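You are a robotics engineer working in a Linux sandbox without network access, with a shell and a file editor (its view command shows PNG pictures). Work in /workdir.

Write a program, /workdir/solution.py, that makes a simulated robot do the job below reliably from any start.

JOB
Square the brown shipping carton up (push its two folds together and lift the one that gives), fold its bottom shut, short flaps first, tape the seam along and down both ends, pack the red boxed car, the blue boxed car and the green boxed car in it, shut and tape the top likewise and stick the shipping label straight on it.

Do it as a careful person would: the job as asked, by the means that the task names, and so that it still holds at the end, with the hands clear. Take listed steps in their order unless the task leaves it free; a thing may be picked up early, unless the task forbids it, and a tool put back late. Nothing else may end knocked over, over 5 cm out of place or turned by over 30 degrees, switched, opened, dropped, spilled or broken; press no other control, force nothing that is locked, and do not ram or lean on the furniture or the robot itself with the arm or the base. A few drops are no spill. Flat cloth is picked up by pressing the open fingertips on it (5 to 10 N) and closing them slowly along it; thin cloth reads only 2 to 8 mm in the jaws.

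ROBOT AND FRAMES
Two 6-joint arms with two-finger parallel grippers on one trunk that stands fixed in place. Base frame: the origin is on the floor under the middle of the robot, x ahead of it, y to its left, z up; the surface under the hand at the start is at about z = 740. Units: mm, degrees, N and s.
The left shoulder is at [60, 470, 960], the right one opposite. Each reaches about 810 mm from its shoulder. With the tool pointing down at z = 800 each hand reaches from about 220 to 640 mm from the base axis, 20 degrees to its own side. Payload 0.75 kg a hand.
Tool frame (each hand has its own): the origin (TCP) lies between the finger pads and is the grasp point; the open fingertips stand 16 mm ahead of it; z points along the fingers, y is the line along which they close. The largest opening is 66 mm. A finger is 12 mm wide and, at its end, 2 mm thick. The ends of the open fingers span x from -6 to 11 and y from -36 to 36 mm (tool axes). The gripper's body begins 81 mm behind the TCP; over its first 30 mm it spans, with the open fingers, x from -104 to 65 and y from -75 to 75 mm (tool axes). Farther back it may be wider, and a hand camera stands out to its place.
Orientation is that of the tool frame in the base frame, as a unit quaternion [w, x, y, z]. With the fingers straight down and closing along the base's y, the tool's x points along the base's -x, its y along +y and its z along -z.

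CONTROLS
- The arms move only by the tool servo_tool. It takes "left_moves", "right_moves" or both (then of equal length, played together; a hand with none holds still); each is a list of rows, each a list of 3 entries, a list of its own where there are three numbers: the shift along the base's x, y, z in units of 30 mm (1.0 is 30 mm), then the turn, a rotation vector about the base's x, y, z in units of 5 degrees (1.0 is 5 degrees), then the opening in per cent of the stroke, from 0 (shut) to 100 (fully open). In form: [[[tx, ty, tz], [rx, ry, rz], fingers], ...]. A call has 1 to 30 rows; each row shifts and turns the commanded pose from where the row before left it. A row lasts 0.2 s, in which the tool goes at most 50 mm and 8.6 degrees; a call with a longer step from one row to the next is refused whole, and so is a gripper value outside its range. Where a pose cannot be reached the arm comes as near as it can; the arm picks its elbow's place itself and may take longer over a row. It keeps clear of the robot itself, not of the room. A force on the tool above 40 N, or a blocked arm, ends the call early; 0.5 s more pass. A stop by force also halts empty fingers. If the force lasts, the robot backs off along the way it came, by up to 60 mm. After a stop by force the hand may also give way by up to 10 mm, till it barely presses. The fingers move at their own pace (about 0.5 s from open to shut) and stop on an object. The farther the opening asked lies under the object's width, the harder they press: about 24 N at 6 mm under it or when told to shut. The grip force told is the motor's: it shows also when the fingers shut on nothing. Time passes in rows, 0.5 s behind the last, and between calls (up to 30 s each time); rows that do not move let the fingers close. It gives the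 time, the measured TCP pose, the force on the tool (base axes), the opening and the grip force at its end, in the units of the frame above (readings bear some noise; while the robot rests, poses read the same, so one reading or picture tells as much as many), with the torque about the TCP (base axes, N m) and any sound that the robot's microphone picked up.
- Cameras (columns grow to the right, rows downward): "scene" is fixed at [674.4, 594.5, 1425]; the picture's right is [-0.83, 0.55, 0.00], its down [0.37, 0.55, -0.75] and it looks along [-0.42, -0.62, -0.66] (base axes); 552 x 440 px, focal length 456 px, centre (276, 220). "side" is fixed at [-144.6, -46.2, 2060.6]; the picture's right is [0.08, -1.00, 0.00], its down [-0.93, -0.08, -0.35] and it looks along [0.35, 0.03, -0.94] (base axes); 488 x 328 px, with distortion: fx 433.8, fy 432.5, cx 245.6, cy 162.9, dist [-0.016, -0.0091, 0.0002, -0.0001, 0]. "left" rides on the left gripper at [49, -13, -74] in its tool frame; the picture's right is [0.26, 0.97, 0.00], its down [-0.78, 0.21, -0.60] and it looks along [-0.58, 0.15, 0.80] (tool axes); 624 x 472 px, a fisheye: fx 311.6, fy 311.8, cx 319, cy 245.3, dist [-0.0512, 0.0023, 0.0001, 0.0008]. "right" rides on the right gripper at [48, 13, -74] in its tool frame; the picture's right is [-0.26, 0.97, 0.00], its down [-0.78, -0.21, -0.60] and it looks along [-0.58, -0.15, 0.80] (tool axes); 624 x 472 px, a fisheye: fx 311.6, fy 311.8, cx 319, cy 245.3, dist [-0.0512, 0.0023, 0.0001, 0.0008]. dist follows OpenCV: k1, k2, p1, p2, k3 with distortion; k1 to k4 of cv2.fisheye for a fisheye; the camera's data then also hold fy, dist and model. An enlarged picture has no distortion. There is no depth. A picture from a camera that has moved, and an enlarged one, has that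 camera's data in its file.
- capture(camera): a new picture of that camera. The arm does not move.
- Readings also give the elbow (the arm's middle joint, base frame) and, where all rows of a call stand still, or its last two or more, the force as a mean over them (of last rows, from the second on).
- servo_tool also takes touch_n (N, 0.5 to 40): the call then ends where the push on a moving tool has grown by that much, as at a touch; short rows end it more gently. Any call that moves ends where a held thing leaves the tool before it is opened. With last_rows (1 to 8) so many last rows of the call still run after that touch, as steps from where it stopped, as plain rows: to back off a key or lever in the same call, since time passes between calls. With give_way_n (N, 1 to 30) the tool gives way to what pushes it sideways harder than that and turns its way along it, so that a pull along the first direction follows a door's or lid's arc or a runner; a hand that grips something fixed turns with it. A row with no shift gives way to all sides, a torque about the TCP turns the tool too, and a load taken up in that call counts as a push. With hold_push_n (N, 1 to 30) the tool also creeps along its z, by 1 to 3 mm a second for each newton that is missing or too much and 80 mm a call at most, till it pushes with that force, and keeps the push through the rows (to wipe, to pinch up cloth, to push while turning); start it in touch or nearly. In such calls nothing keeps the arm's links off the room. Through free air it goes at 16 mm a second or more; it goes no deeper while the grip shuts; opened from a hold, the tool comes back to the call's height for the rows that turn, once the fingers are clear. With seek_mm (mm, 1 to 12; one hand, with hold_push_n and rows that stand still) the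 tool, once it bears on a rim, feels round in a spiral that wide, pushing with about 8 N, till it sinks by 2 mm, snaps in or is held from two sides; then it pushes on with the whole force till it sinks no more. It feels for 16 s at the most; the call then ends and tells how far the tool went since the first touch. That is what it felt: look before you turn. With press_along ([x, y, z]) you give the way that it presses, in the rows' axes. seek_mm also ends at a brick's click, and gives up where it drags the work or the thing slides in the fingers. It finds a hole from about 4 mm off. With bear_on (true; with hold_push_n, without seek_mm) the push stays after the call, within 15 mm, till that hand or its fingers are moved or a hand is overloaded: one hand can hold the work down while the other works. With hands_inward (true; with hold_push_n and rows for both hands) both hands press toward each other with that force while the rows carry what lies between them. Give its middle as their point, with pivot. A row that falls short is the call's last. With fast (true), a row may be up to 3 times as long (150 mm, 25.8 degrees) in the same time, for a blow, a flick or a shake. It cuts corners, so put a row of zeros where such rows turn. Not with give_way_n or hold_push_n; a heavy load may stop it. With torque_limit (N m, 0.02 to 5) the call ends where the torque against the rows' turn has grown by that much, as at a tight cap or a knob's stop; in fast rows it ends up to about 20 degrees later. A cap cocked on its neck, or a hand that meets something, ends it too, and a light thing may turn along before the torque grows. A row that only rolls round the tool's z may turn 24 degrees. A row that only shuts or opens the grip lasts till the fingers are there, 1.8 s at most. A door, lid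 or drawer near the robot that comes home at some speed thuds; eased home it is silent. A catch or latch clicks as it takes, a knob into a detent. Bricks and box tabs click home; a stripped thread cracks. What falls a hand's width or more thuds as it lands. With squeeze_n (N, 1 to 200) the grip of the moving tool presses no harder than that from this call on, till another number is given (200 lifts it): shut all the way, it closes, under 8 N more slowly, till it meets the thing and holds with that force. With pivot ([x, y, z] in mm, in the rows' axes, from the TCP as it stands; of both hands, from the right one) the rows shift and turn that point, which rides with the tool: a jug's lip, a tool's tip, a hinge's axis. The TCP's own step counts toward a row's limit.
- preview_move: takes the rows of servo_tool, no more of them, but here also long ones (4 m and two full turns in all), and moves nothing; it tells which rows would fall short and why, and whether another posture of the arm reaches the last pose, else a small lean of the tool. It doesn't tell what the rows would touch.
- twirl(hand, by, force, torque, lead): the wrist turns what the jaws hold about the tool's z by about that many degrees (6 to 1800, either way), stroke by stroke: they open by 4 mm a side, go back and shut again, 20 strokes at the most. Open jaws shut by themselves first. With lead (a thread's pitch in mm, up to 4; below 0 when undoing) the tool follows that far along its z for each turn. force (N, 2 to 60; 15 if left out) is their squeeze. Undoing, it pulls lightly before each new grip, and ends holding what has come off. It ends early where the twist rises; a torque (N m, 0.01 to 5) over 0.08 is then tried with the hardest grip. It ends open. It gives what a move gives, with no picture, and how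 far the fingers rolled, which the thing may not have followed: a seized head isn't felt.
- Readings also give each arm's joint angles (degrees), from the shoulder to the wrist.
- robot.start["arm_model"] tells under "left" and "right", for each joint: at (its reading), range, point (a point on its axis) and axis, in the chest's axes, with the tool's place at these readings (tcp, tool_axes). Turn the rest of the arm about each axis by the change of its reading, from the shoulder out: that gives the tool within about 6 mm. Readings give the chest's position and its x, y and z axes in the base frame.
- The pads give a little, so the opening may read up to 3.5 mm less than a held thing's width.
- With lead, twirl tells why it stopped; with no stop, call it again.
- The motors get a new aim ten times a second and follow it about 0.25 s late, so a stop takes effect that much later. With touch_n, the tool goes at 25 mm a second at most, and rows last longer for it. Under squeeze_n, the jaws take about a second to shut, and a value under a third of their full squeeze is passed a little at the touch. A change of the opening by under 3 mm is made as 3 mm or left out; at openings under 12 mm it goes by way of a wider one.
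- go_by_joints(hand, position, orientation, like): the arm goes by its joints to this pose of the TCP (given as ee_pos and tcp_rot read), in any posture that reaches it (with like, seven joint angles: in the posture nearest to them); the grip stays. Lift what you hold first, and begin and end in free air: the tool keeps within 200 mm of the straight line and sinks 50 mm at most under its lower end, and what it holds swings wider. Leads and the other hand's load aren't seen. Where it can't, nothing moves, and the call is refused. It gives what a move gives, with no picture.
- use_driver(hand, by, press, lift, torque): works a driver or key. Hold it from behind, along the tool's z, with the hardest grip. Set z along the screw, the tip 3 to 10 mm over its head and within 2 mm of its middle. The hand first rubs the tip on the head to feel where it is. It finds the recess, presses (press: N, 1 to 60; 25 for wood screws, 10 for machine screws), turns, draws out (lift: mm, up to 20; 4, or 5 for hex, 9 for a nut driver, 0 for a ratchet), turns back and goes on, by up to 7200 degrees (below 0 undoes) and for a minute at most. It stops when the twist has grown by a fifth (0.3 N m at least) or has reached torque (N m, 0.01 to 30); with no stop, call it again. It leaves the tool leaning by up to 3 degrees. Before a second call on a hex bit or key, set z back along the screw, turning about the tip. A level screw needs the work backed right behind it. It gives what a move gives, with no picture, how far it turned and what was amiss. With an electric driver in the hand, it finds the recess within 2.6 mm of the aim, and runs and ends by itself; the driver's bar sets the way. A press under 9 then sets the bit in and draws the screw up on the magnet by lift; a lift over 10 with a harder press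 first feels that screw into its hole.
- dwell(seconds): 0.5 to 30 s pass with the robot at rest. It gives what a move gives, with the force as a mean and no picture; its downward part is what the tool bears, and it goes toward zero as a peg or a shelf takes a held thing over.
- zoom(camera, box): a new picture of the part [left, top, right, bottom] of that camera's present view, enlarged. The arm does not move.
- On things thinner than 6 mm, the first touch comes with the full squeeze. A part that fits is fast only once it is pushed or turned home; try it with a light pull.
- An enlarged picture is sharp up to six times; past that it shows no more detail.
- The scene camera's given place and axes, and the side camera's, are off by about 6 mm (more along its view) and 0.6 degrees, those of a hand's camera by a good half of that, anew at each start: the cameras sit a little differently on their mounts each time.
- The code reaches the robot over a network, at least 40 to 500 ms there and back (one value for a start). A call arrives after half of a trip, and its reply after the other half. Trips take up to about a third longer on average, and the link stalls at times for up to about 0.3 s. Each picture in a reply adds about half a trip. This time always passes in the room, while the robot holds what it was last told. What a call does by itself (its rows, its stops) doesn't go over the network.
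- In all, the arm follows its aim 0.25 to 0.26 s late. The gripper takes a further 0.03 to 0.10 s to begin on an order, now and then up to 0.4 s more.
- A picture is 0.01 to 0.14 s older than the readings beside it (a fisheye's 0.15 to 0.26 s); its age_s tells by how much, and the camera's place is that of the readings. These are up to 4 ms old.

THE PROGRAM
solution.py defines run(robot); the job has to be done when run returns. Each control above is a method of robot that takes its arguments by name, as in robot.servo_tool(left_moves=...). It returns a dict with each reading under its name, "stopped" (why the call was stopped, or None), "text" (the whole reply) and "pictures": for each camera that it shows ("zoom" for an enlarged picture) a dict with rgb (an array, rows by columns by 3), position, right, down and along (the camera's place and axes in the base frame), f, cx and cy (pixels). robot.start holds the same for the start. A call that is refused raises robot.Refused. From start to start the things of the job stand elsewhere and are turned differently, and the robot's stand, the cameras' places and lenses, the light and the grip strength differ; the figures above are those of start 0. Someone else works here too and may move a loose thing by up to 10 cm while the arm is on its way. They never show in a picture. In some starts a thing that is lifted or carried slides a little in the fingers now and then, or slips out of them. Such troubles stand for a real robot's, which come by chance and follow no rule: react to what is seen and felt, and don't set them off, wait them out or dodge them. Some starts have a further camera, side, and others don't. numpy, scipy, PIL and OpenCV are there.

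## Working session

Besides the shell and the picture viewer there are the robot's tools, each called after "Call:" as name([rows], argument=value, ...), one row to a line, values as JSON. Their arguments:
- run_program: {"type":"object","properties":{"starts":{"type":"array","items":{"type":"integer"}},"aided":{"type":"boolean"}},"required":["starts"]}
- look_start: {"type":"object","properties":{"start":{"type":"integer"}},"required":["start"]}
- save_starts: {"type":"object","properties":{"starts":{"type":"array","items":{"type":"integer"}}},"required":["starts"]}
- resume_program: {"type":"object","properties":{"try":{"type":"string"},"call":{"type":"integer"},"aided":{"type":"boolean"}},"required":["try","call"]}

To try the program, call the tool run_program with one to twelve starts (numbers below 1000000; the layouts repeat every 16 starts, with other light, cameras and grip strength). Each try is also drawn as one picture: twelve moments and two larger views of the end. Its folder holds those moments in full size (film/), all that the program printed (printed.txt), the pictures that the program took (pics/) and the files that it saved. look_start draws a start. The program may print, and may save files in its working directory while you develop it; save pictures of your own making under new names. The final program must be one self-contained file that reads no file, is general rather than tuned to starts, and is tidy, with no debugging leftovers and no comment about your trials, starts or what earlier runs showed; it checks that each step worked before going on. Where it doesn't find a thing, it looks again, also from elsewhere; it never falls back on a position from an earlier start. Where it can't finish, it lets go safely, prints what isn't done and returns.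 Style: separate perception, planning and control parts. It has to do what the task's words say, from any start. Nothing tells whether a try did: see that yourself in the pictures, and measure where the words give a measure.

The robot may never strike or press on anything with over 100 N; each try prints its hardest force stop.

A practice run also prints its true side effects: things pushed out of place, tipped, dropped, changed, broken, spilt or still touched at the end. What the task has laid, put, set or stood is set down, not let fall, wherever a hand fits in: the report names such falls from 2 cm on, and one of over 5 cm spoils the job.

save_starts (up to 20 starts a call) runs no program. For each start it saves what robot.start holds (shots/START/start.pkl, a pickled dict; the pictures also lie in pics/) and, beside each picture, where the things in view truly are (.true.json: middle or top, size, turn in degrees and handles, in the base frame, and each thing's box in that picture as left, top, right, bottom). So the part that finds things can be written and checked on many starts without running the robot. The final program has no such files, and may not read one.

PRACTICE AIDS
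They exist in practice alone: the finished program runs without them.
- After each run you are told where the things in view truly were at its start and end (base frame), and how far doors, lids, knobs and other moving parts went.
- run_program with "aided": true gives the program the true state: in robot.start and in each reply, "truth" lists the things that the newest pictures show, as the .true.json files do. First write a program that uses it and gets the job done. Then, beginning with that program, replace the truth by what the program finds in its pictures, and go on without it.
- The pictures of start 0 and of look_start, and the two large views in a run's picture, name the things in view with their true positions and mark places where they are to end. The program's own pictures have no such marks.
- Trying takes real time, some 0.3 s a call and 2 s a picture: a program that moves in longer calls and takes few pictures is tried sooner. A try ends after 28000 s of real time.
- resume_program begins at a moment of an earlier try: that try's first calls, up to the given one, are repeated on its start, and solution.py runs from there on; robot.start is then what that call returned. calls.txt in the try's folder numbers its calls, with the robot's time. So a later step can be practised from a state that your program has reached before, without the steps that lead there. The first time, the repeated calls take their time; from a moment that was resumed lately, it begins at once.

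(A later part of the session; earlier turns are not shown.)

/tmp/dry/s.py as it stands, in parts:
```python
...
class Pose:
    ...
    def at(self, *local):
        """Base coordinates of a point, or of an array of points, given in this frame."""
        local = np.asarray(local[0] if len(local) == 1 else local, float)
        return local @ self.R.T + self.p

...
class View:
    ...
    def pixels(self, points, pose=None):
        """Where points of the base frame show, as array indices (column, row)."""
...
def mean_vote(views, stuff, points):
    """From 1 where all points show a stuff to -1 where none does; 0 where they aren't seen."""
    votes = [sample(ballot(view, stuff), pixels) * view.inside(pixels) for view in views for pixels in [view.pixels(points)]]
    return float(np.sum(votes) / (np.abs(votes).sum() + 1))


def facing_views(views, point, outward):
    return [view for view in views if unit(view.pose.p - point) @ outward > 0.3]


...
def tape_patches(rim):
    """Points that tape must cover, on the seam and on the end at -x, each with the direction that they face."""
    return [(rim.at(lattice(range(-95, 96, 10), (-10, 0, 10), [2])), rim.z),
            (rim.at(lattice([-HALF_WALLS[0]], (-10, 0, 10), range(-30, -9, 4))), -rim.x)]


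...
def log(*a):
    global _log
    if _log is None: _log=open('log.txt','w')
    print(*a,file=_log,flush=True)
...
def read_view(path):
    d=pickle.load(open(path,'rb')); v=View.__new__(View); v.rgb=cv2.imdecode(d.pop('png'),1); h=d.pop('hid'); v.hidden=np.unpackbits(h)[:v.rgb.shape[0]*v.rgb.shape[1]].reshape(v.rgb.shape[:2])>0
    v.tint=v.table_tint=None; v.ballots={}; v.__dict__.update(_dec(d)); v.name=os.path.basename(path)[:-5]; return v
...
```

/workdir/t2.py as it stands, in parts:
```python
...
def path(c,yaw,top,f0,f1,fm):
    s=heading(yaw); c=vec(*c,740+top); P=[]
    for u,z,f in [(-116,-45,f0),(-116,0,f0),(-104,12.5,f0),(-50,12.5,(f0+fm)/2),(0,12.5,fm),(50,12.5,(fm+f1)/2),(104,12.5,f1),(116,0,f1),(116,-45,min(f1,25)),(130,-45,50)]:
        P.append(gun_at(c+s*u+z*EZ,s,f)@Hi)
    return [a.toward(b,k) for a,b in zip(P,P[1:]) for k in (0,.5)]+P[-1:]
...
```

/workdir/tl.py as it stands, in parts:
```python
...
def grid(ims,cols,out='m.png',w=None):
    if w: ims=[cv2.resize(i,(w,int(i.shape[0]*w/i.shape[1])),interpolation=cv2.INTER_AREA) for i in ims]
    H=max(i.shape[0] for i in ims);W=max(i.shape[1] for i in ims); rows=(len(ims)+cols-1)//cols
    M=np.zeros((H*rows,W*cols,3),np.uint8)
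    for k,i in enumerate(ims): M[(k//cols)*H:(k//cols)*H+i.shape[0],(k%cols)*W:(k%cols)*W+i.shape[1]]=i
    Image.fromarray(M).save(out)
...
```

Call:
run_program(starts=[32,33,34,35,36,37], aided=true)

```text
start 32: the program ran to its end; ended at 1689 s after 813 calls; force stops 0; side effects: ship gun is still touched; picture: runs/107_start32/film.png
truly, at the start (base frame, mm): brown shipping carton middle [297.0, 29.0, 742.0], turned -61.0 degrees; red boxed car middle [226.0, 232.0, 761.0], turned 85.0 degrees; brown shipping carton inside top [256.0, 6.0, 816.0], turned -61.0 degrees; blue boxed car middle [338.0, 291.0, 761.0], turned -85.0 degrees; green boxed car middle [529.0, 259.0, 761.0], turned 63.0 degrees; shipping label middle [430.0, -291.0, 815.0], turned -77.0 degrees; brown shipping carton back wall middle [367.0, -98.0, 751.0], turned to 178.0 degrees (shut 90.0, open 0.0); brown shipping carton back top flap middle [446.0, -54.0, 751.0], turned to 0.0 degrees (shut 90.0, open 0.0); brown shipping carton back bottom flap middle [288.0, -141.0, 751.0], turned to 0.0 degrees (shut 90.0, open 0.0); brown shipping carton left wall middle [283.0, 53.0, 748.0], turned to 2.0 degrees (shut 90.0, open 0.0); brown shipping carton front top flap middle [376.0, 73.0, 742.0], turned to 0.0 degrees (shut 90.0, open 0.0); brown shipping carton front bottom flap middle [218.0, -14.0, 742.0], turned to 0.0 degrees (shut 90.0, open 0.0); brown shipping carton left top flap middle [359.0, 95.0, 748.0], turned to 0.0 degrees (shut 90.0, open 0.0); brown shipping carton left bottom flap middle [208.0, 12.0, 748.0], turned to 0.0 degrees (shut 90.0, open 0.0); label feeder middle [456.0, -285.0, 777.0], turned -77.0 degrees; carton leaflet middle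 [668.0, -101.0, 873.0], turned -84.0 degrees
truly, at the end (base frame, mm): brown shipping carton middle [339.0, -98.0, 795.0], turned 159.0 degrees; red boxed car middle [425.0, -54.0, 769.0], turned 66.0 degrees; brown shipping carton inside top [365.0, -29.0, 748.0], turned 159.0 degrees; blue boxed car middle [302.0, -6.0, 769.0], turned -111.0 degrees; green boxed car middle [363.0, -29.0, 765.0], turned 68.0 degrees; shipping label middle [431.0, -291.0, 823.0], turned -77.0 degrees; red tape gun middle [315.0, -333.0, 947.0], turned -72.0 degrees; brown shipping carton right top flap middle [305.0, -6.0, 844.0], turned to 89.9 degrees (shut 90.0, open 0.0); brown shipping carton front top flap middle [352.0, -64.0, 848.0], turned to 90.2 degrees (shut 90.0, open 0.0); brown shipping carton right wall middle [270.0, 8.0, 795.0], turned to 90.0 degrees (shut 90.0, open 0.0); brown shipping carton back top flap middle [379.0, 6.0, 848.0], turned to 90.2 degrees (shut 90.0, open 0.0); label feeder middle [456.0, -285.0, 777.0], turned -77.0 degrees; brown shipping carton left top flap middle [426.0, -52.0, 844.0], turned to 89.9 degrees (shut 90.0, open 0.0); brown shipping carton back wall middle [392.0, 40.0, 795.0], turned to 90.0 degrees (shut 90.0, open 0.0); brown shipping carton front bottom flap middle [352.0, -64.0, 742.0], turned to 90.0 degrees (shut 90.0, open 0.0); brown shipping carton back bottom flap middle [379.0, 6.0, 742.0], turned to 90.0 degrees (shut 90.0, open 0.0)
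truly, parts that move: brown shipping carton back wall turns from 90 (shut) to 0 (open) degrees: 178 at the start, 45 to 178 on the way, 90 at the end; brown shipping carton back top flap turns from 90 (shut) to 0 (open) degrees: 0 at the start, -44 to 90.3 on the way, 90.2 at the end; brown shipping carton back bottom flap turns from 90 (shut) to 0 (open) degrees: 0 at the start, -0.9 to 90.3 on the way, 90 at the end; brown shipping carton left wall turns from 90 (shut) to 0 (open) degrees: 2 at the start, 2 to 135 on the way, 90 at the end; brown shipping carton front top flap turns from 90 (shut) to 0 (open) degrees: 0 at the start, -44.2 to 90.3 on the way, 90.2 at the end; brown shipping carton front bottom flap turns from 90 (shut) to 0 (open) degrees: 0 at the start, -0.1 to 90.3 on the way, 90 at the end; brown shipping carton left top flap turns from 90 (shut) to 0 (open) degrees: 0 at the start, 0 to 133.8 on the way, 89.9 at the end; brown shipping carton left bottom flap turns from 90 (shut) to 0 (open) degrees: 0 at the start, -11 to 134.3 on the way, 89.7 at the end

start 33: the program ran to its end; ended at 1807 s after 801 calls; force stops 0; side effects: ship gun is still touched; picture: runs/107_start33/film.png
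truly, at the start (base frame, mm): brown shipping carton middle [495.0, 66.0, 742.0], turned -103.0 degrees; red boxed car middle [405.0, 366.0, 761.0], turned -53.0 degrees; brown shipping carton inside top [449.0, 76.0, 816.0], turned -103.0 degrees; blue boxed car middle [659.0, 246.0, 761.0], turned -18.0 degrees; green boxed car middle [543.0, 374.0, 761.0], turned -80.0 degrees; shipping label middle [643.0, -376.0, 815.0], turned -59.0 degrees; brown shipping carton back bottom flap middle [375.0, -56.0, 751.0], turned to 0.0 degrees (shut 90.0, open 0.0); brown shipping carton back wall middle [463.0, -76.0, 751.0], turned to 178.0 degrees (shut 90.0, open 0.0); brown shipping carton front bottom flap middle [407.0, 86.0, 742.0], turned to 0.0 degrees (shut 90.0, open 0.0); brown shipping carton left bottom flap middle [417.0, 112.0, 748.0], turned to 0.0 degrees (shut 90.0, open 0.0); brown shipping carton back top flap middle [551.0, -95.0, 751.0], turned to 0.0 degrees (shut 90.0, open 0.0); brown shipping carton left wall middle [501.0, 93.0, 748.0], turned to 2.0 degrees (shut 90.0, open 0.0); brown shipping carton front top flap middle [583.0, 46.0, 742.0], turned to 0.0 degrees (shut 90.0, open 0.0); brown shipping carton left top flap middle [585.0, 74.0, 748.0], turned to 0.0 degrees (shut 90.0, open 0.0); red tape gun middle [402.0, -348.0, 769.0], turned -70.0 degrees
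truly, at the end (base frame, mm): brown shipping carton middle [357.0, -118.0, 795.0], turned 159.0 degrees; red boxed car middle [448.0, -72.0, 769.0], turned -111.0 degrees; brown shipping carton inside top [383.0, -49.0, 748.0], turned 159.0 degrees; blue boxed car middle [317.0, -25.0, 769.0], turned -108.0 degrees; green boxed car middle [381.0, -50.0, 765.0], turned -111.0 degrees; shipping label middle [643.0, -376.0, 815.0], turned -59.0 degrees; red tape gun middle [535.0, -135.0, 1038.0], turned 83.0 degrees; brown shipping carton back top flap middle [397.0, -14.0, 848.0], turned to 90.3 degrees (shut 90.0, open 0.0); brown shipping carton right top flap middle [323.0, -26.0, 844.0], turned to 90.0 degrees (shut 90.0, open 0.0); brown shipping carton back wall middle [410.0, 21.0, 795.0], turned to 89.9 degrees (shut 90.0, open 0.0); brown shipping carton front top flap middle [370.0, -84.0, 848.0], turned to 90.3 degrees (shut 90.0, open 0.0); brown shipping carton left top flap middle [444.0, -72.0, 844.0], turned to 90.0 degrees (shut 90.0, open 0.0); brown shipping carton right wall middle [288.0, -13.0, 795.0], turned to 90.1 degrees (shut 90.0, open 0.0); brown shipping carton back bottom flap middle [397.0, -14.0, 742.0], turned to 90.0 degrees (shut 90.0, open 0.0); brown shipping carton left wall middle [479.0, -85.0, 795.0], turned to 90.1 degrees (shut 90.0, open 0.0); brown shipping carton front bottom flap middle [370.0, -84.0, 742.0], turned to 90.0 degrees (shut 90.0, open 0.0)
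truly, parts that move: brown shipping carton back bottom flap turns from 90 (shut) to 0 (open) degrees: 0 at the start, -0.9 to 90.3 on the way, 90 at the end; brown shipping carton back wall turns from 90 (shut) to 0 (open) degrees: 178 at the start, 45 to 178 on the way, 89.9 at the end; brown shipping carton front bottom flap turns from 90 (shut) to 0 (open) degrees: 0 at the start, 0 to 90.3 on the way, 90 at the end; brown shipping carton left bottom flap turns from 90 (shut) to 0 (open) degrees: 0 at the start, -11.1 to 134.6 on the way, 89.7 at the end; brown shipping carton back top flap turns from 90 (shut) to 0 (open) degrees: 0 at the start, -46.6 to 90.3 on the way, 90.3 at the end; brown shipping carton left wall turns from 90 (shut) to 0 (open) degrees: 2 at the start, 2 to 135 on the way, 90.1 at the end; brown shipping carton front top flap turns from 90 (shut) to 0 (open) degrees: 0 at the start, -45.6 to 90.3 on the way, 90.3 at the end; brown shipping carton left top flap turns from 90 (shut) to 0 (open) degrees: 0 at the start, 0 to 134.5 on the way, 90 at the end

start 34: the program ran to its end; ended at 1725 s after 809 calls; force stops 0; side effects: none; picture: runs/107_start34/film.png
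truly, at the start (base frame, mm): brown shipping carton middle [384.0, 182.0, 742.0], turned -58.0 degrees; red boxed car middle [266.0, 432.0, 761.0], turned 66.0 degrees; brown shipping carton inside top [344.0, 157.0, 816.0], turned -58.0 degrees; blue boxed car middle [566.0, 397.0, 761.0], turned 73.0 degrees; green boxed car middle [435.0, 401.0, 761.0], turned 145.0 degrees; shipping label middle [587.0, -175.0, 815.0], turned -87.0 degrees; brown shipping carton back bottom flap middle [383.0, 11.0, 751.0], turned to 0.0 degrees (shut 90.0, open 0.0); brown shipping carton left top flap middle [443.0, 250.0, 748.0], turned to 0.0 degrees (shut 90.0, open 0.0); brown shipping carton front bottom flap middle [308.0, 135.0, 742.0], turned to 0.0 degrees (shut 90.0, open 0.0); brown shipping carton left bottom flap middle [296.0, 160.0, 748.0], turned to 0.0 degrees (shut 90.0, open 0.0); brown shipping carton left wall middle [370.0, 205.0, 748.0], turned to 2.0 degrees (shut 90.0, open 0.0); brown shipping carton front top flap middle [461.0, 229.0, 742.0], turned to 0.0 degrees (shut 90.0, open 0.0); brown shipping carton back wall middle [460.0, 58.0, 751.0], turned to 178.0 degrees (shut 90.0, open 0.0); red tape gun middle [339.0, -209.0, 769.0], turned -68.0 degrees; brown shipping carton back top flap middle [537.0, 105.0, 751.0], turned to 0.0 degrees (shut 90.0, open 0.0)
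truly, at the end (base frame, mm): brown shipping carton middle [277.0, -1.0, 795.0], turned 140.0 degrees; red boxed car middle [375.0, 12.0, 769.0], turned 45.0 degrees; brown shipping carton inside top [325.0, 56.0, 748.0], turned 140.0 degrees; blue boxed car middle [270.0, 98.0, 769.0], turned -127.0 degrees; green boxed car middle [323.0, 56.0, 765.0], turned 50.0 degrees; shipping label middle [299.0, 34.0, 850.0], turned 50.0 degrees; guide pillar middle [305.0, -495.0, 775.0], turned -90.0 degrees; guide pillar middle [305.0, -555.0, 775.0], turned -90.0 degrees; cavity insert middle [385.0, -500.0, 753.0], turned 86.0 degrees; cavity insert middle [385.0, -575.0, 753.0], turned -90.0 degrees; cavity insert middle [460.0, -500.0, 753.0], turned -87.0 degrees; red tape gun middle [337.0, -207.0, 769.0], turned -59.0 degrees; cavity insert middle [460.0, -575.0, 753.0], turned 94.0 degrees; clamp bar middle [280.0, -655.0, 746.0], turned -3.0 degrees; brown shipping carton right top flap middle [276.0, 98.0, 844.0], turned to 89.9 degrees (shut 90.0, open 0.0); brown shipping carton right wall middle [248.0, 122.0, 795.0], turned to 90.0 degrees (shut 90.0, open 0.0)
truly, parts that move: brown shipping carton back bottom flap turns from 90 (shut) to 0 (open) degrees: 0 at the start, -2.1 to 90.3 on the way, 90 at the end; brown shipping carton left top flap turns from 90 (shut) to 0 (open) degrees: 0 at the start, 0 to 134.2 on the way, 89.9 at the end; brown shipping carton front bottom flap turns from 90 (shut) to 0 (open) degrees: 0 at the start, 0 to 90.3 on the way, 90 at the end; brown shipping carton left bottom flap turns from 90 (shut) to 0 (open) degrees: 0 at the start, -12.5 to 134.7 on the way, 89.7 at the end; brown shipping carton left wall turns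 from 90 (shut) to 0 (open) degrees: 2 at the start, 2 to 135 on the way, 90 at the end; brown shipping carton front top flap turns from 90 (shut) to 0 (open) degrees: 0 at the start, -46.6 to 90.3 on the way, 90.2 at the end; brown shipping carton back wall turns from 90 (shut) to 0 (open) degrees: 178 at the start, 45 to 178 on the way, 90 at the end; brown shipping carton back top flap turns from 90 (shut) to 0 (open) degrees: 0 at the start, -45.5 to 90.3 on the way, 90.2 at the end

start 35: the program ran to its end; ended at 750 s after 357 calls; force stops 0; side effects: ship gun is still touched; picture: runs/107_start35/film.png
truly, at the start (base frame, mm): brown shipping carton middle [438.0, 21.0, 742.0], turned -105.0 degrees; red boxed car middle [436.0, 219.0, 761.0], turned -98.0 degrees; brown shipping carton inside top [392.0, 34.0, 816.0], turned -105.0 degrees; blue boxed car middle [334.0, 365.0, 761.0], turned 173.0 degrees; green boxed car middle [546.0, 235.0, 761.0], turned -79.0 degrees; shipping label middle [598.0, -407.0, 815.0], turned -60.0 degrees; brown shipping carton back bottom flap middle [313.0, -95.0, 751.0], turned to 0.0 degrees (shut 90.0, open 0.0); brown shipping carton right bottom flap middle [309.0, -122.0, 744.0], turned to -0.0 degrees (shut 90.0, open 0.0); brown shipping carton back wall middle [399.0, -119.0, 751.0], turned to 178.0 degrees (shut 90.0, open 0.0); brown shipping carton right wall middle [392.0, -145.0, 744.0], turned to 2.0 degrees (shut 90.0, open 0.0); brown shipping carton front bottom flap middle [351.0, 45.0, 742.0], turned to 0.0 degrees (shut 90.0, open 0.0); brown shipping carton left bottom flap middle [362.0, 71.0, 748.0], turned to 0.0 degrees (shut 90.0, open 0.0); brown shipping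 carton left wall middle [445.0, 48.0, 748.0], turned to 2.0 degrees (shut 90.0, open 0.0); brown shipping carton back top flap middle [486.0, -143.0, 751.0], turned to 0.0 degrees (shut 90.0, open 0.0); brown shipping carton right top flap middle [475.0, -168.0, 744.0], turned to -0.0 degrees (shut 90.0, open 0.0); brown shipping carton left top flap middle [528.0, 25.0, 748.0], turned to 0.0 degrees (shut 90.0, open 0.0)
truly, at the end (base frame, mm): brown shipping carton middle [304.0, -96.0, 866.0], turned -24.0 degrees; red boxed car middle [436.0, 219.0, 761.0], turned -98.0 degrees; brown shipping carton inside top [334.0, -28.0, 914.0], turned -24.0 degrees; blue boxed car middle [334.0, 365.0, 761.0], turned 173.0 degrees; green boxed car middle [546.0, 235.0, 761.0], turned -79.0 degrees; shipping label middle [598.0, -407.0, 815.0], turned -60.0 degrees; red tape gun middle [483.0, -116.0, 1108.0], turned 158.0 degrees; brown shipping carton back bottom flap middle [352.0, 5.0, 919.0], turned to 90.3 degrees (shut 90.0, open 0.0); brown shipping carton left bottom flap middle [276.0, -3.0, 916.0], turned to 90.0 degrees (shut 90.0, open 0.0); brown shipping carton back wall middle [367.0, 39.0, 866.0], turned to 91.3 degrees (shut 90.0, open 0.0); brown shipping carton front bottom flap middle [319.0, -62.0, 920.0], turned to 90.0 degrees (shut 90.0, open 0.0); brown shipping carton left wall middle [243.0, 13.0, 866.0], turned to 88.7 degrees (shut 90.0, open 0.0); brown shipping carton right bottom flap middle [396.0, -54.0, 916.0], turned to 90.0 degrees (shut 90.0, open 0.0); brown shipping carton right wall middle [429.0, -70.0, 866.0], turned to 88.7 degrees (shut 90.0, open 0.0); brown shipping carton back top flap middle [368.0, 39.0, 776.0], turned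 to -0.7 degrees (shut 90.0, open 0.0); brown shipping carton left top flap middle [243.0, 13.0, 780.0], turned to -0.0 degrees (shut 90.0, open 0.0)
truly, parts that move: brown shipping carton back bottom flap turns from 90 (shut) to 0 (open) degrees: 0 at the start, -1.5 to 90.3 on the way, 90.3 at the end; brown shipping carton right bottom flap turns from 90 (shut) to 0 (open) degrees: -0 at the start, -11.4 to 134.2 on the way, 90 at the end; brown shipping carton back wall turns from 90 (shut) to 0 (open) degrees: 178 at the start, 45 to 178 on the way, 91.3 at the end; brown shipping carton right wall turns from 90 (shut) to 0 (open) degrees: 2 at the start, 2 to 135 on the way, 88.7 at the end; brown shipping carton front bottom flap turns from 90 (shut) to 0 (open) degrees: 0 at the start, -1.5 to 90.3 on the way, 90 at the end; brown shipping carton left bottom flap turns from 90 (shut) to 0 (open) degrees: 0 at the start, -12.2 to 134.1 on the way, 90 at the end; brown shipping carton left wall turns from 90 (shut) to 0 (open) degrees: 2 at the start, 2 to 135 on the way, 88.7 at the end; brown shipping carton back top flap turns from 90 (shut) to 0 (open) degrees: 0 at the start, -1.7 to 1.6 on the way, -0.7 at the end

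start 36: the program ran to its end; ended at 1721 s after 796 calls; force stops 0; side effects: none; picture: runs/107_start36/film.png
truly, at the start (base frame, mm): brown shipping carton middle [396.0, 104.0, 742.0], turned -105.0 degrees; red boxed car middle [308.0, 383.0, 761.0], turned -74.0 degrees; brown shipping carton inside top [351.0, 116.0, 816.0], turned -105.0 degrees; blue boxed car middle [395.0, 399.0, 761.0], turned -92.0 degrees; green boxed car middle [531.0, 328.0, 761.0], turned -60.0 degrees; shipping label middle [584.0, -281.0, 815.0], turned -66.0 degrees; brown shipping carton back bottom flap middle [271.0, -12.0, 751.0], turned to 0.0 degrees (shut 90.0, open 0.0); brown shipping carton back wall middle [358.0, -36.0, 751.0], turned to 178.0 degrees (shut 90.0, open 0.0); brown shipping carton right bottom flap middle [268.0, -40.0, 744.0], turned to -0.0 degrees (shut 90.0, open 0.0); brown shipping carton right wall middle [351.0, -63.0, 744.0], turned to 2.0 degrees (shut 90.0, open 0.0); brown shipping carton back top flap middle [445.0, -60.0, 751.0], turned to 0.0 degrees (shut 90.0, open 0.0); brown shipping carton front bottom flap middle [309.0, 127.0, 742.0], turned to 0.0 degrees (shut 90.0, open 0.0); brown shipping carton left bottom flap middle [321.0, 153.0, 748.0], turned to 0.0 degrees (shut 90.0, open 0.0); brown shipping carton left wall middle [404.0, 130.0, 748.0], turned to 2.0 degrees (shut 90.0, open 0.0); brown shipping carton front top flap middle [483.0, 80.0, 742.0], turned to 0.0 degrees (shut 90.0, open 0.0); brown shipping carton left top flap middle [487.0, 107.0, 748.0], turned to 0.0 degrees (shut 90.0, open 0.0)
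truly, at the end (base frame, mm): brown shipping carton middle [345.0, -101.0, 795.0], turned 158.0 degrees; red boxed car middle [435.0, -53.0, 769.0], turned 65.0 degrees; brown shipping carton inside top [373.0, -32.0, 748.0], turned 158.0 degrees; blue boxed car middle [307.0, -9.0, 769.0], turned -109.0 degrees; green boxed car middle [371.0, -31.0, 767.0], turned -111.0 degrees; shipping label middle [360.0, -59.0, 850.0], turned 70.0 degrees; guide pillar middle [355.0, -545.0, 775.0], turned -90.0 degrees; red tape gun middle [406.0, -316.0, 769.0], turned -71.0 degrees; guide pillar middle [355.0, -605.0, 775.0], turned -90.0 degrees; cavity insert middle [435.0, -550.0, 753.0], turned 86.0 degrees; cavity insert middle [435.0, -625.0, 753.0], turned -90.0 degrees; cavity insert middle [510.0, -550.0, 753.0], turned -87.0 degrees; clamp bar middle [330.0, -705.0, 746.0], turned -3.0 degrees; cavity insert middle [510.0, -625.0, 753.0], turned 94.0 degrees; brown shipping carton front top flap middle [359.0, -67.0, 848.0], turned to 90.2 degrees (shut 90.0, open 0.0); label feeder middle [608.0, -270.0, 777.0], turned -66.0 degrees
truly, parts that move: brown shipping carton back bottom flap turns from 90 (shut) to 0 (open) degrees: 0 at the start, -1 to 90.3 on the way, 90 at the end; brown shipping carton back wall turns from 90 (shut) to 0 (open) degrees: 178 at the start, 45 to 178 on the way, 90.1 at the end; brown shipping carton right bottom flap turns from 90 (shut) to 0 (open) degrees: -0 at the start, -11.3 to 134.2 on the way, 89.7 at the end; brown shipping carton right wall turns from 90 (shut) to 0 (open) degrees: 2 at the start, 2 to 135 on the way, 89.9 at the end; brown shipping carton back top flap turns from 90 (shut) to 0 (open) degrees: 0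 at the start, -43.9 to 90.3 on the way, 90.1 at the end; brown shipping carton front bottom flap turns from 90 (shut) to 0 (open) degrees: 0 at the start, 0 to 90.3 on the way, 90 at the end; brown shipping carton left bottom flap turns from 90 (shut) to 0 (open) degrees: 0 at the start, -12.3 to 134.9 on the way, 89.7 at the end; brown shipping carton left wall turns from 90 (shut) to 0 (open) degrees: 2 at the start, 2 to 135 on the way, 89.9 at the end

start 37: the program ran to its end; ended at 1504 s after 719 calls; force stops 0; side effects: none; picture: runs/107_start37/film.png
truly, at the start (base frame, mm): brown shipping carton middle [408.0, -8.0, 742.0], turned -106.0 degrees; red boxed car middle [303.0, 210.0, 761.0], turned 111.0 degrees; brown shipping carton inside top [363.0, 5.0, 816.0], turned -106.0 degrees; blue boxed car middle [410.0, 213.0, 761.0], turned -78.0 degrees; green boxed car middle [550.0, 185.0, 761.0], turned -19.0 degrees; shipping label middle [558.0, -328.0, 815.0], turned -95.0 degrees; brown shipping carton left bottom flap middle [333.0, 42.0, 748.0], turned to 0.0 degrees (shut 90.0, open 0.0); brown shipping carton left wall middle [416.0, 18.0, 748.0], turned to 2.0 degrees (shut 90.0, open 0.0); brown shipping carton front bottom flap middle [322.0, 17.0, 742.0], turned to 0.0 degrees (shut 90.0, open 0.0); brown shipping carton back bottom flap middle [281.0, -122.0, 751.0], turned to 0.0 degrees (shut 90.0, open 0.0); brown shipping carton right bottom flap middle [277.0, -150.0, 744.0], turned to -0.0 degrees (shut 90.0, open 0.0); brown shipping carton back wall middle [368.0, -147.0, 751.0], turned to 178.0 degrees (shut 90.0, open 0.0); brown shipping carton right wall middle [360.0, -174.0, 744.0], turned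 to 2.0 degrees (shut 90.0, open 0.0); brown shipping carton left top flap middle [499.0, -6.0, 748.0], turned to 0.0 degrees (shut 90.0, open 0.0); brown shipping carton front top flap middle [495.0, -33.0, 742.0], turned to 0.0 degrees (shut 90.0, open 0.0); brown shipping carton back top flap middle [454.0, -172.0, 751.0], turned to 0.0 degrees (shut 90.0, open 0.0)
truly, at the end (base frame, mm): brown shipping carton middle [337.0, -100.0, 795.0], turned 158.0 degrees; red boxed car middle [301.0, -5.0, 769.0], turned -117.0 degrees; brown shipping carton inside top [365.0, -31.0, 748.0], turned 158.0 degrees; blue boxed car middle [426.0, -52.0, 769.0], turned 68.0 degrees; green boxed car middle [365.0, -28.0, 765.0], turned 67.0 degrees; shipping label middle [350.0, -56.0, 850.0], turned 68.0 degrees; red tape gun middle [394.0, -450.0, 769.0], turned -79.0 degrees; guide pillar middle [355.0, -695.0, 775.0], turned -90.0 degrees; label feeder middle [584.0, -330.0, 777.0], turned -95.0 degrees; brown shipping carton front top flap middle [351.0, -65.0, 848.0], turned to 90.2 degrees (shut 90.0, open 0.0); cavity insert middle [435.0, -700.0, 753.0], turned 86.0 degrees; guide pillar middle [355.0, -755.0, 775.0], turned -90.0 degrees; spot lamp middle [535.0, 639.0, 747.0], turned -84.0 degrees; brown shipping carton left top flap middle [425.0, -55.0, 844.0], turned to 89.9 degrees (shut 90.0, open 0.0); cavity insert middle [510.0, -700.0, 753.0], turned -87.0 degrees
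truly, parts that move: brown shipping carton left bottom flap turns from 90 (shut) to 0 (open) degrees: 0 at the start, -10.2 to 133.4 on the way, 89.7 at the end; brown shipping carton left wall turns from 90 (shut) to 0 (open) degrees: 2 at the start, 2 to 135 on the way, 90 at the end; brown shipping carton front bottom flap turns from 90 (shut) to 0 (open) degrees: 0 at the start, 0 to 90.3 on the way, 90 at the end; brown shipping carton back bottom flap turns from 90 (shut) to 0 (open) degrees: 0 at the start, -1.9 to 90.3 on the way, 90 at the end; brown shipping carton right bottom flap turns from 90 (shut) to 0 (open) degrees: -0 at the start, -11.9 to 134.7 on the way, 89.7 at the end; brown shipping carton back wall turns from 90 (shut) to 0 (open) degrees: 178 at the start, 45 to 178 on the way, 90 at the end; brown shipping carton right wall turns from 90 (shut) to 0 (open) degrees: 2 at the start, 2 to 135 on the way, 90 at the end; brown shipping carton left top flap turns from 90 (shut) to 0 (open) degrees: 0 at the start, -0.2 to 134 on the way, 89.9 at the end
```

```bash
cd /workdir; cat > sm.sh <<'E'
#!/bin/bash
# sm.sh prefix : troubles and outcome of runs
for d in runs/$1*; do echo "== $d $(tail -1 $d/log.txt | cut -c1-120)"; awk '/^STAGE/{st=$2} /TROUBLE|^    !/{print "  s" st, $0}' $d/log.txt | grep -v "heard: \(rip\|a rip\)" | sed 's/; the commanded pose is now the measured one//; s/_run_code:88 <module>:74//' | cut -c1-${2:-200} | head -${3:-14}; done
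E
chmod +x sm.sh; ./sm.sh 107
```

```text
== runs/107_start32 GAVE UP Trouble('the tape does not hold')
  s5     ! 338 servo_tool  ['heard: snap']
  s7   TROUBLE 436 the red car is not between the fingers @ run:2923 pack:2571 pack_car:2616 shift_car:2600 take_car:2584
  s7   TROUBLE 453 the red car is not between the fingers @ run:2923 pack:2571 pack_car:2616 shift_car:2600 take_car:2584
  s7     ! 467 servo_tool  ["left hand out of reach, approached as far as the arm can: row 6 (row 6: the arm would meet the robot's body; short by 4.0 mm and 0.0 degrees)"]
  s7     ! 468 servo_tool  ["left hand out of reach, approached as far as the arm can: row 1 (row 1: the arm would meet the robot's body; short by 4.0 mm and 1.0 degrees)"]
  s7     ! 469 servo_tool  ["left hand out of reach, approached as far as the arm can: row 1 (row 1: the arm would meet the robot's body; short by 3.0 mm and 1.0 degrees)"]
  s12     ! 704 servo_tool  ['heard: snap']
  s12     ! 756 servo_tool  ['heard: snap']
  s12     ! 804 servo_tool  ['heard: snap']
  s12   TROUBLE 813 the tape does not hold @ <module>:74 run:2923 tape_top:2446 tape:2477 achieve:2094
== runs/107_start33 GAVE UP Trouble('the tape does not catch')
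  s5   TROUBLE 274 the tape does not catch @ tape_bottom:2442 tape:2477 achieve:2087 lay:2475 run_tape:2516
  s5     ! 305 servo_tool  ['heard: snap, rip']
  s5     ! 325 servo_tool  ['heard: snap']
  s5     ! 354 servo_tool  ['heard: snap, rip']
  s5     ! 376 servo_tool  ['heard: snap']
  s12     ! 689 servo_tool  ['heard: snap, rip']
  s12     ! 709 servo_tool  ['heard: snap']
  s12     ! 743 servo_tool  ['heard: snap, rip']
  s12     ! 767 servo_tool  ['heard: snap']
  s12   TROUBLE 795 the tape does not catch @ tape_top:2446 tape:2477 achieve:2087 lay:2475 run_tape:2516
  s12   TROUBLE 801 the tape does not catch @ <module>:74 run:2923 tape_top:2446 tape:2477 achieve:2094
== runs/107_start34 END call 809 clock 1725.1 cpu 181
  s5     ! 313 servo_tool  ['heard: snap']
  s12     ! 638 servo_tool  ['heard: snap']
  s12     ! 663 servo_tool  ['heard: snap, rip']
  s12     ! 689 servo_tool  ['heard: snap']
== runs/107_start35 GAVE UP Trouble('the tape does not catch')
  s5   TROUBLE 272 the tape does not catch @ tape_bottom:2442 tape:2477 achieve:2087 lay:2475 run_tape:2516
  s5     ! 301 servo_tool  ['heard: snap, rip']
  s5     ! 324 servo_tool  ['heard: snap']
  s5   TROUBLE 351 the tape does not catch @ tape_bottom:2442 tape:2477 achieve:2087 lay:2475 run_tape:2516
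  s5   TROUBLE 357 the tape does not catch @ <module>:74 run:2923 tape_bottom:2442 tape:2477 achieve:2094
== runs/107_start36 END call 796 clock 1721.1 cpu 144
  s5     ! 296 servo_tool  ['heard: snap, rip']
  s5     ! 320 servo_tool  ['heard: snap']
  s12     ! 653 servo_tool  ['heard: snap']
  s12     ! 681 servo_tool  ['heard: snap, rip']
  s12     ! 712 servo_tool  ['heard: snap']
== runs/107_start37 END call 719 clock 1503.5 cpu 145
  s5     ! 291 servo_tool  ['heard: snap']
  s12     ! 636 servo_tool  ['heard: snap']
```

```bash
cd /workdir && cat > st.sh <<'E'
#!/bin/bash
# st.sh run stage [cut] [head]
awk -v s=$2 '/^STAGE/{st=$2} st==s' runs/$1*/log.txt | sed 's/; the commanded pose is now the measured one//' | cut -c1-${3:-220} | head -${4:-70}
E
chmod +x st.sh; ./st.sh 107_start37 5 200 34; ./st.sh 107_start35 5 200 60
```

```text
STAGE 5 taping the bottom call 236 clock 533.1 cpu 80
  fit stayed tape 0238r (381,-451,740)-79 d [ 0.8 -1.2  0.3] a0.82 err(3,-3,0) 1 tilt0
   do reach_for 2153 #239 (1,0,1)
   do reach_for 2155 #241 (1,1,0)
   grip right 0 21.7
   do lift 2166 #246 (2,1,2)
  fit carton_stayed card 0250l (350,-39,920)-26 d [ 3.3 -0.6 -0.3] a0.78 
   do run_tape 2500 #251 (3,-1,0)
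  fit in_hand tape 0255l,0256r (529,-105,1035)-144 d [  2.6   2.2 -10.6   1.3] a0.71 err(39,39,-24) 4 tilt79
   do roll 2504 #257 (1,0,4)
   do roll 2504 #260 (-1,1,-3)
    ! 261 servo_tool  ['heard: rip']
    ! 262 servo_tool  ['heard: rip']
    ! 263 servo_tool  ['heard: rip']
   do roll 2504 #263 (3,-4,-1) (4,-4,-2) (5,-5,0)
   do roll 2504 #264 (6,-9,-7)
    ! 269 servo_tool  ['heard: rip']
    ! 270 servo_tool  ['heard: rip, rip']
   do roll 2504 #271 (2,-7,-7) (6,-8,-3) (8,-10,-1) (10,-9,1) (7,-6,1) (5,-2,1) (5,-2,1)
   do run_tape 2521 #272 (1,0,0)
    ! 275 servo_tool  ['heard: rip, rip, rip']
   do roll 2504 #275 (0,1,-1)
   do run_tape 2524 #276 (0,2,-1)
   do run_tape 2526 #280 (3,-2,-1)
    ! 281 servo_tool  ['heard: rip, rip, rip']
    ! 282 servo_tool  ['heard: rip']
   do roll 2504 #285 (-2,5,0) (16,-1,15) (13,0,15) (10,0,10) (10,0,9)
    ! 286 servo_tool  ['heard: rip']
   do roll 2504 #287 (-9,7,6) (-10,6,3)
    ! 291 servo_tool  ['heard: snap']
   do roll 2504 #291 (3,2,7) (3,0,5) (3,-1,4) (1,0,3)
   do run_tape 2530 #292 (2,0,-1)
  carton 0295l,0297l (348,-30,920)-25 d (1,8,0) (80,90,80,90) skew0 a0.77 | bbf=90.3 btf=1 fbf=90.2 ftf=2.1 lbf=90 lw=89.3 rbf=90 err(0,1) 0
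   do set_down 2173 #301 (0,1,-1)
STAGE 5 taping the bottom call 248 clock 536.5 cpu 78
  fit stayed tape 0250r (387,-406,740)-73 d [1.3 0.4 0.5] a0.83 err(6,-4,0) 2 tilt0
   do reach_for 2153 #251 (0,0,1)
   do reach_for 2155 #252 (0,0,0)
   grip right 0 21.8
   do lift 2166 #254 (0,1,2)
  fit carton_stayed card 0257l (350,-39,920)-25 d [ 3.3 -2.1 -0. ] a0.74 
   do run_tape 2500 #258 (6,1,-1)
  fit in_hand tape 0263l,0264r (532,-98,1038)-174 d [ 0.7  3.3 -3.4  1.4] a0.76 err(46,23,-19) 3 tilt86
   do roll 2504 #265 (0,0,2)
   do roll 2504 #268 (-1,1,-1)
   do roll 2504 #271 (11,-5,2) (11,-10,-3) (11,-10,0)
   do roll 2504 #272 (6,-6,-1)
  TROUBLE 272 the tape does not catch @ tape_bottom:2442 tape:2477 achieve:2087 lay:2475 run_tape:2516
  carton 0276l,0278l (344,-38,920)-27 d (-4,-1,0) (80,52,80,54) skew3 a0.80 | bbf=53.1 fbf=52.7 ftf=1.4 lbf=87.7 lw=89 rbf=87.7 err(2,-3) -1
  fit carton_stayed card 0283l (343,-38,920)-26 d [-0.9 -0.2  0.2] a0.79 
   do run_tape 2500 #284 (4,2,-1)
  fit in_hand tape 0289l,0290r (531,-98,1040)154 d [ 1.5 -0.   0.   0.1] a0.77 err(39,4,-18) -2 tilt89
   do roll 2504 #291 (1,0,-1)
   do roll 2504 #292 (-3,-1,-5)
    ! 293 servo_tool  ['heard: rip']
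   do roll 2504 #295 (11,-9,1) (10,-11,-2) (11,-10,-2)
   do roll 2504 #296 (3,-10,-6)
    ! 301 servo_tool  ['heard: snap, rip']
    ! 302 servo_tool  ['heard: rip']
   do roll 2504 #303 (-2,-4,-2) (3,-7,-2) (7,-11,-1) (7,-8,1) (4,-7,-1) (-2,-1,-2) (-2,-1,-2)
   do run_tape 2521 #304 (0,-1,0)
    ! 307 servo_tool  ['heard: rip, rip, rip']
   do roll 2504 #307 (-1,2,3)
   do run_tape 2524 #308 (-1,2,0)
   do run_tape 2526 #311 (1,0,-1)
    ! 312 servo_tool  ['heard: rip, rip, rip']
    ! 313 servo_tool  ['heard: rip']
   do roll 2504 #316 (2,1,5) (5,-1,5) (11,-2,13) (9,-1,11) (6,-1,8)
   do roll 2504 #318 (-12,5,5) (-13,3,1)
   do roll 2504 #322 (1,1,7) (1,-1,8) (-1,-2,6) (0,-1,6)
   do run_tape 2530 #323 (-2,0,-1)
    ! 324 servo_tool  ['heard: snap']
  carton 0329l,0331l (343,-27,920)-26 d (-1,11,0) (80,90,80,90) skew1 a0.74 | bbf=90.3 btf=1.6 fbf=90 ftf=3.9 lbf=90 lw=88.8 rbf=90 err(0,2) -1
  fit carton_stayed card 0337l (347,-31,920)-24 d [ 4.3 -4.6  1.2] a0.67 
   do run_tape 2500 #338 (6,3,-1)
  fit in_hand tape 0343l,0344r (526,-84,1041)153 d [ 1.4  0.2  0.6 -4.2] a0.65 err(35,7,-16) -4 tilt89
   do roll 2504 #345 (2,0,1)
   do roll 2504 #347 (-1,1,2)
   do roll 2504 #350 (11,-10,0) (12,-11,0) (12,-11,-1)
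   do roll 2504 #351 (5,-9,-3)
  TROUBLE 351 the tape does not catch @ tape_bottom:2442 tape:2477 achieve:2087 lay:2475 run_tape:2516
  carton 0355l,0357l (341,-32,920)-25 d (-2,-5,0) (80,90,80,90) skew0 a0.75 | bbf=90.3 fbf=90 ftf=1.5 lbf=90 lw=88.7 rbf=90 err(0,-2) 0
  TROUBLE 357 the tape does not catch @ <module>:74 run:2923 tape_bottom:2442 tape:2477 achieve:2094
GAVE UP Trouble('the tape does not catch')
```

```bash
cd /workdir && cat > tv.py <<'E'
"""tv.py run:call ... : pictures taken after taping, with the patches' votes"""
from tl import *
ims=[]
for a in sys.argv[1:]:
    run,n=a.split(':'); n=int(n); fs=[f for f in sorted(glob.glob(f'runs/{run}*/v*.view')) if n<=int(os.path.basename(f)[1:5])<n+6][:3]; V=[read_view(f) for f in fs]
    later=[f for f in sorted(glob.glob(f'runs/{run}*/v*.view')) if int(os.path.basename(f)[1:5])>n+2]; rim=read_view(later[0]).extra['carton'].rim if later else V[0].extra['carton'].rim
    print(a,[v.name for v in V],[[round(mean_vote(facing_views([v],P.mean(0),o),'tape',P),2) for v in V] for P,o in tape_patches(rim)])
    for v in V:
        c=v.pixels(rim.at(0,0,-20)); im=cv2.getRectSubPix(v.rgb,(300,260),tuple(map(float,c))); im=cv2.resize(im,None,fx=1.5,fy=1.5,interpolation=cv2.INTER_CUBIC); im=(255*(im/255)**.8).astype(np.uint8); cv2.putText(im,run[-2:]+v.name,(3,12),0,.45,(255,255,0)); ims.append(im)
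grid(ims,4)
E
grep -n "carton 0" runs/107_start32/log.txt | tail -3 | cut -c1-90;  grep -n "carton 0" runs/107_start36/log.txt | tail -3 | cut -c1-90; ./st.sh 107_start36 5 | grep "carton 0" | cut -c1-90; python3 tv.py 107_start35:329 107_start37:295 107_start32:708 107_start36:325
```

```text
308:  carton 0711l,0713l (361,-27,848)-24 d (2,4,0) (90,71,80,90) skew0 a0.72 | bbf=90 btf
335:  carton 0762l,0764l (362,-27,848)-23 d (1,0,0) (90,72,80,90) skew-0 a0.70 | bbf=90 bt
362:  carton 0811l,0813l (363,-27,848)-21 d (1,0,0) (90,72,80,90) skew1 a0.72 | bbf=90 btf
215:  carton 0595l,0597r (367,-35,848)-24 d (-5,0,0) (80,53,80,53) skew0 a0.81 | bbf=90 bt
246:  carton 0660l,0662l (368,-31,848)-23 d (2,4,0) (80,90,80,90) skew0 a0.71 | bbf=90 btf
272:  carton 0716l,0718l (369,-32,848)-22 d (1,-1,0) (80,90,80,90) skew-0 a0.71 | bbf=90 b
  carton 0325l,0327l (352,-26,920)-24 d (0,8,0) (80,90,80,90) skew-0 a0.77 | bbf=90.3 fbf=
107_start35:329 ['v0329left', 'v0331left', 'v0333left'] [[0.28, 0.76, 0.93], [0.0, 0.0, -0.95]]
107_start37:295 ['v0295left', 'v0297left', 'v0299left'] [[0.06, 0.97, 0.97], [0.0, 0.0, 0.95]]
107_start32:708 ['v0711left', 'v0713left'] [[0.15, 0.98], [0.0, 0.0]]
107_start36:325 ['v0325left', 'v0327left', 'v0329left'] [[0.49, 0.8, 0.96], [0.0, 0.0, 0.95]]
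```

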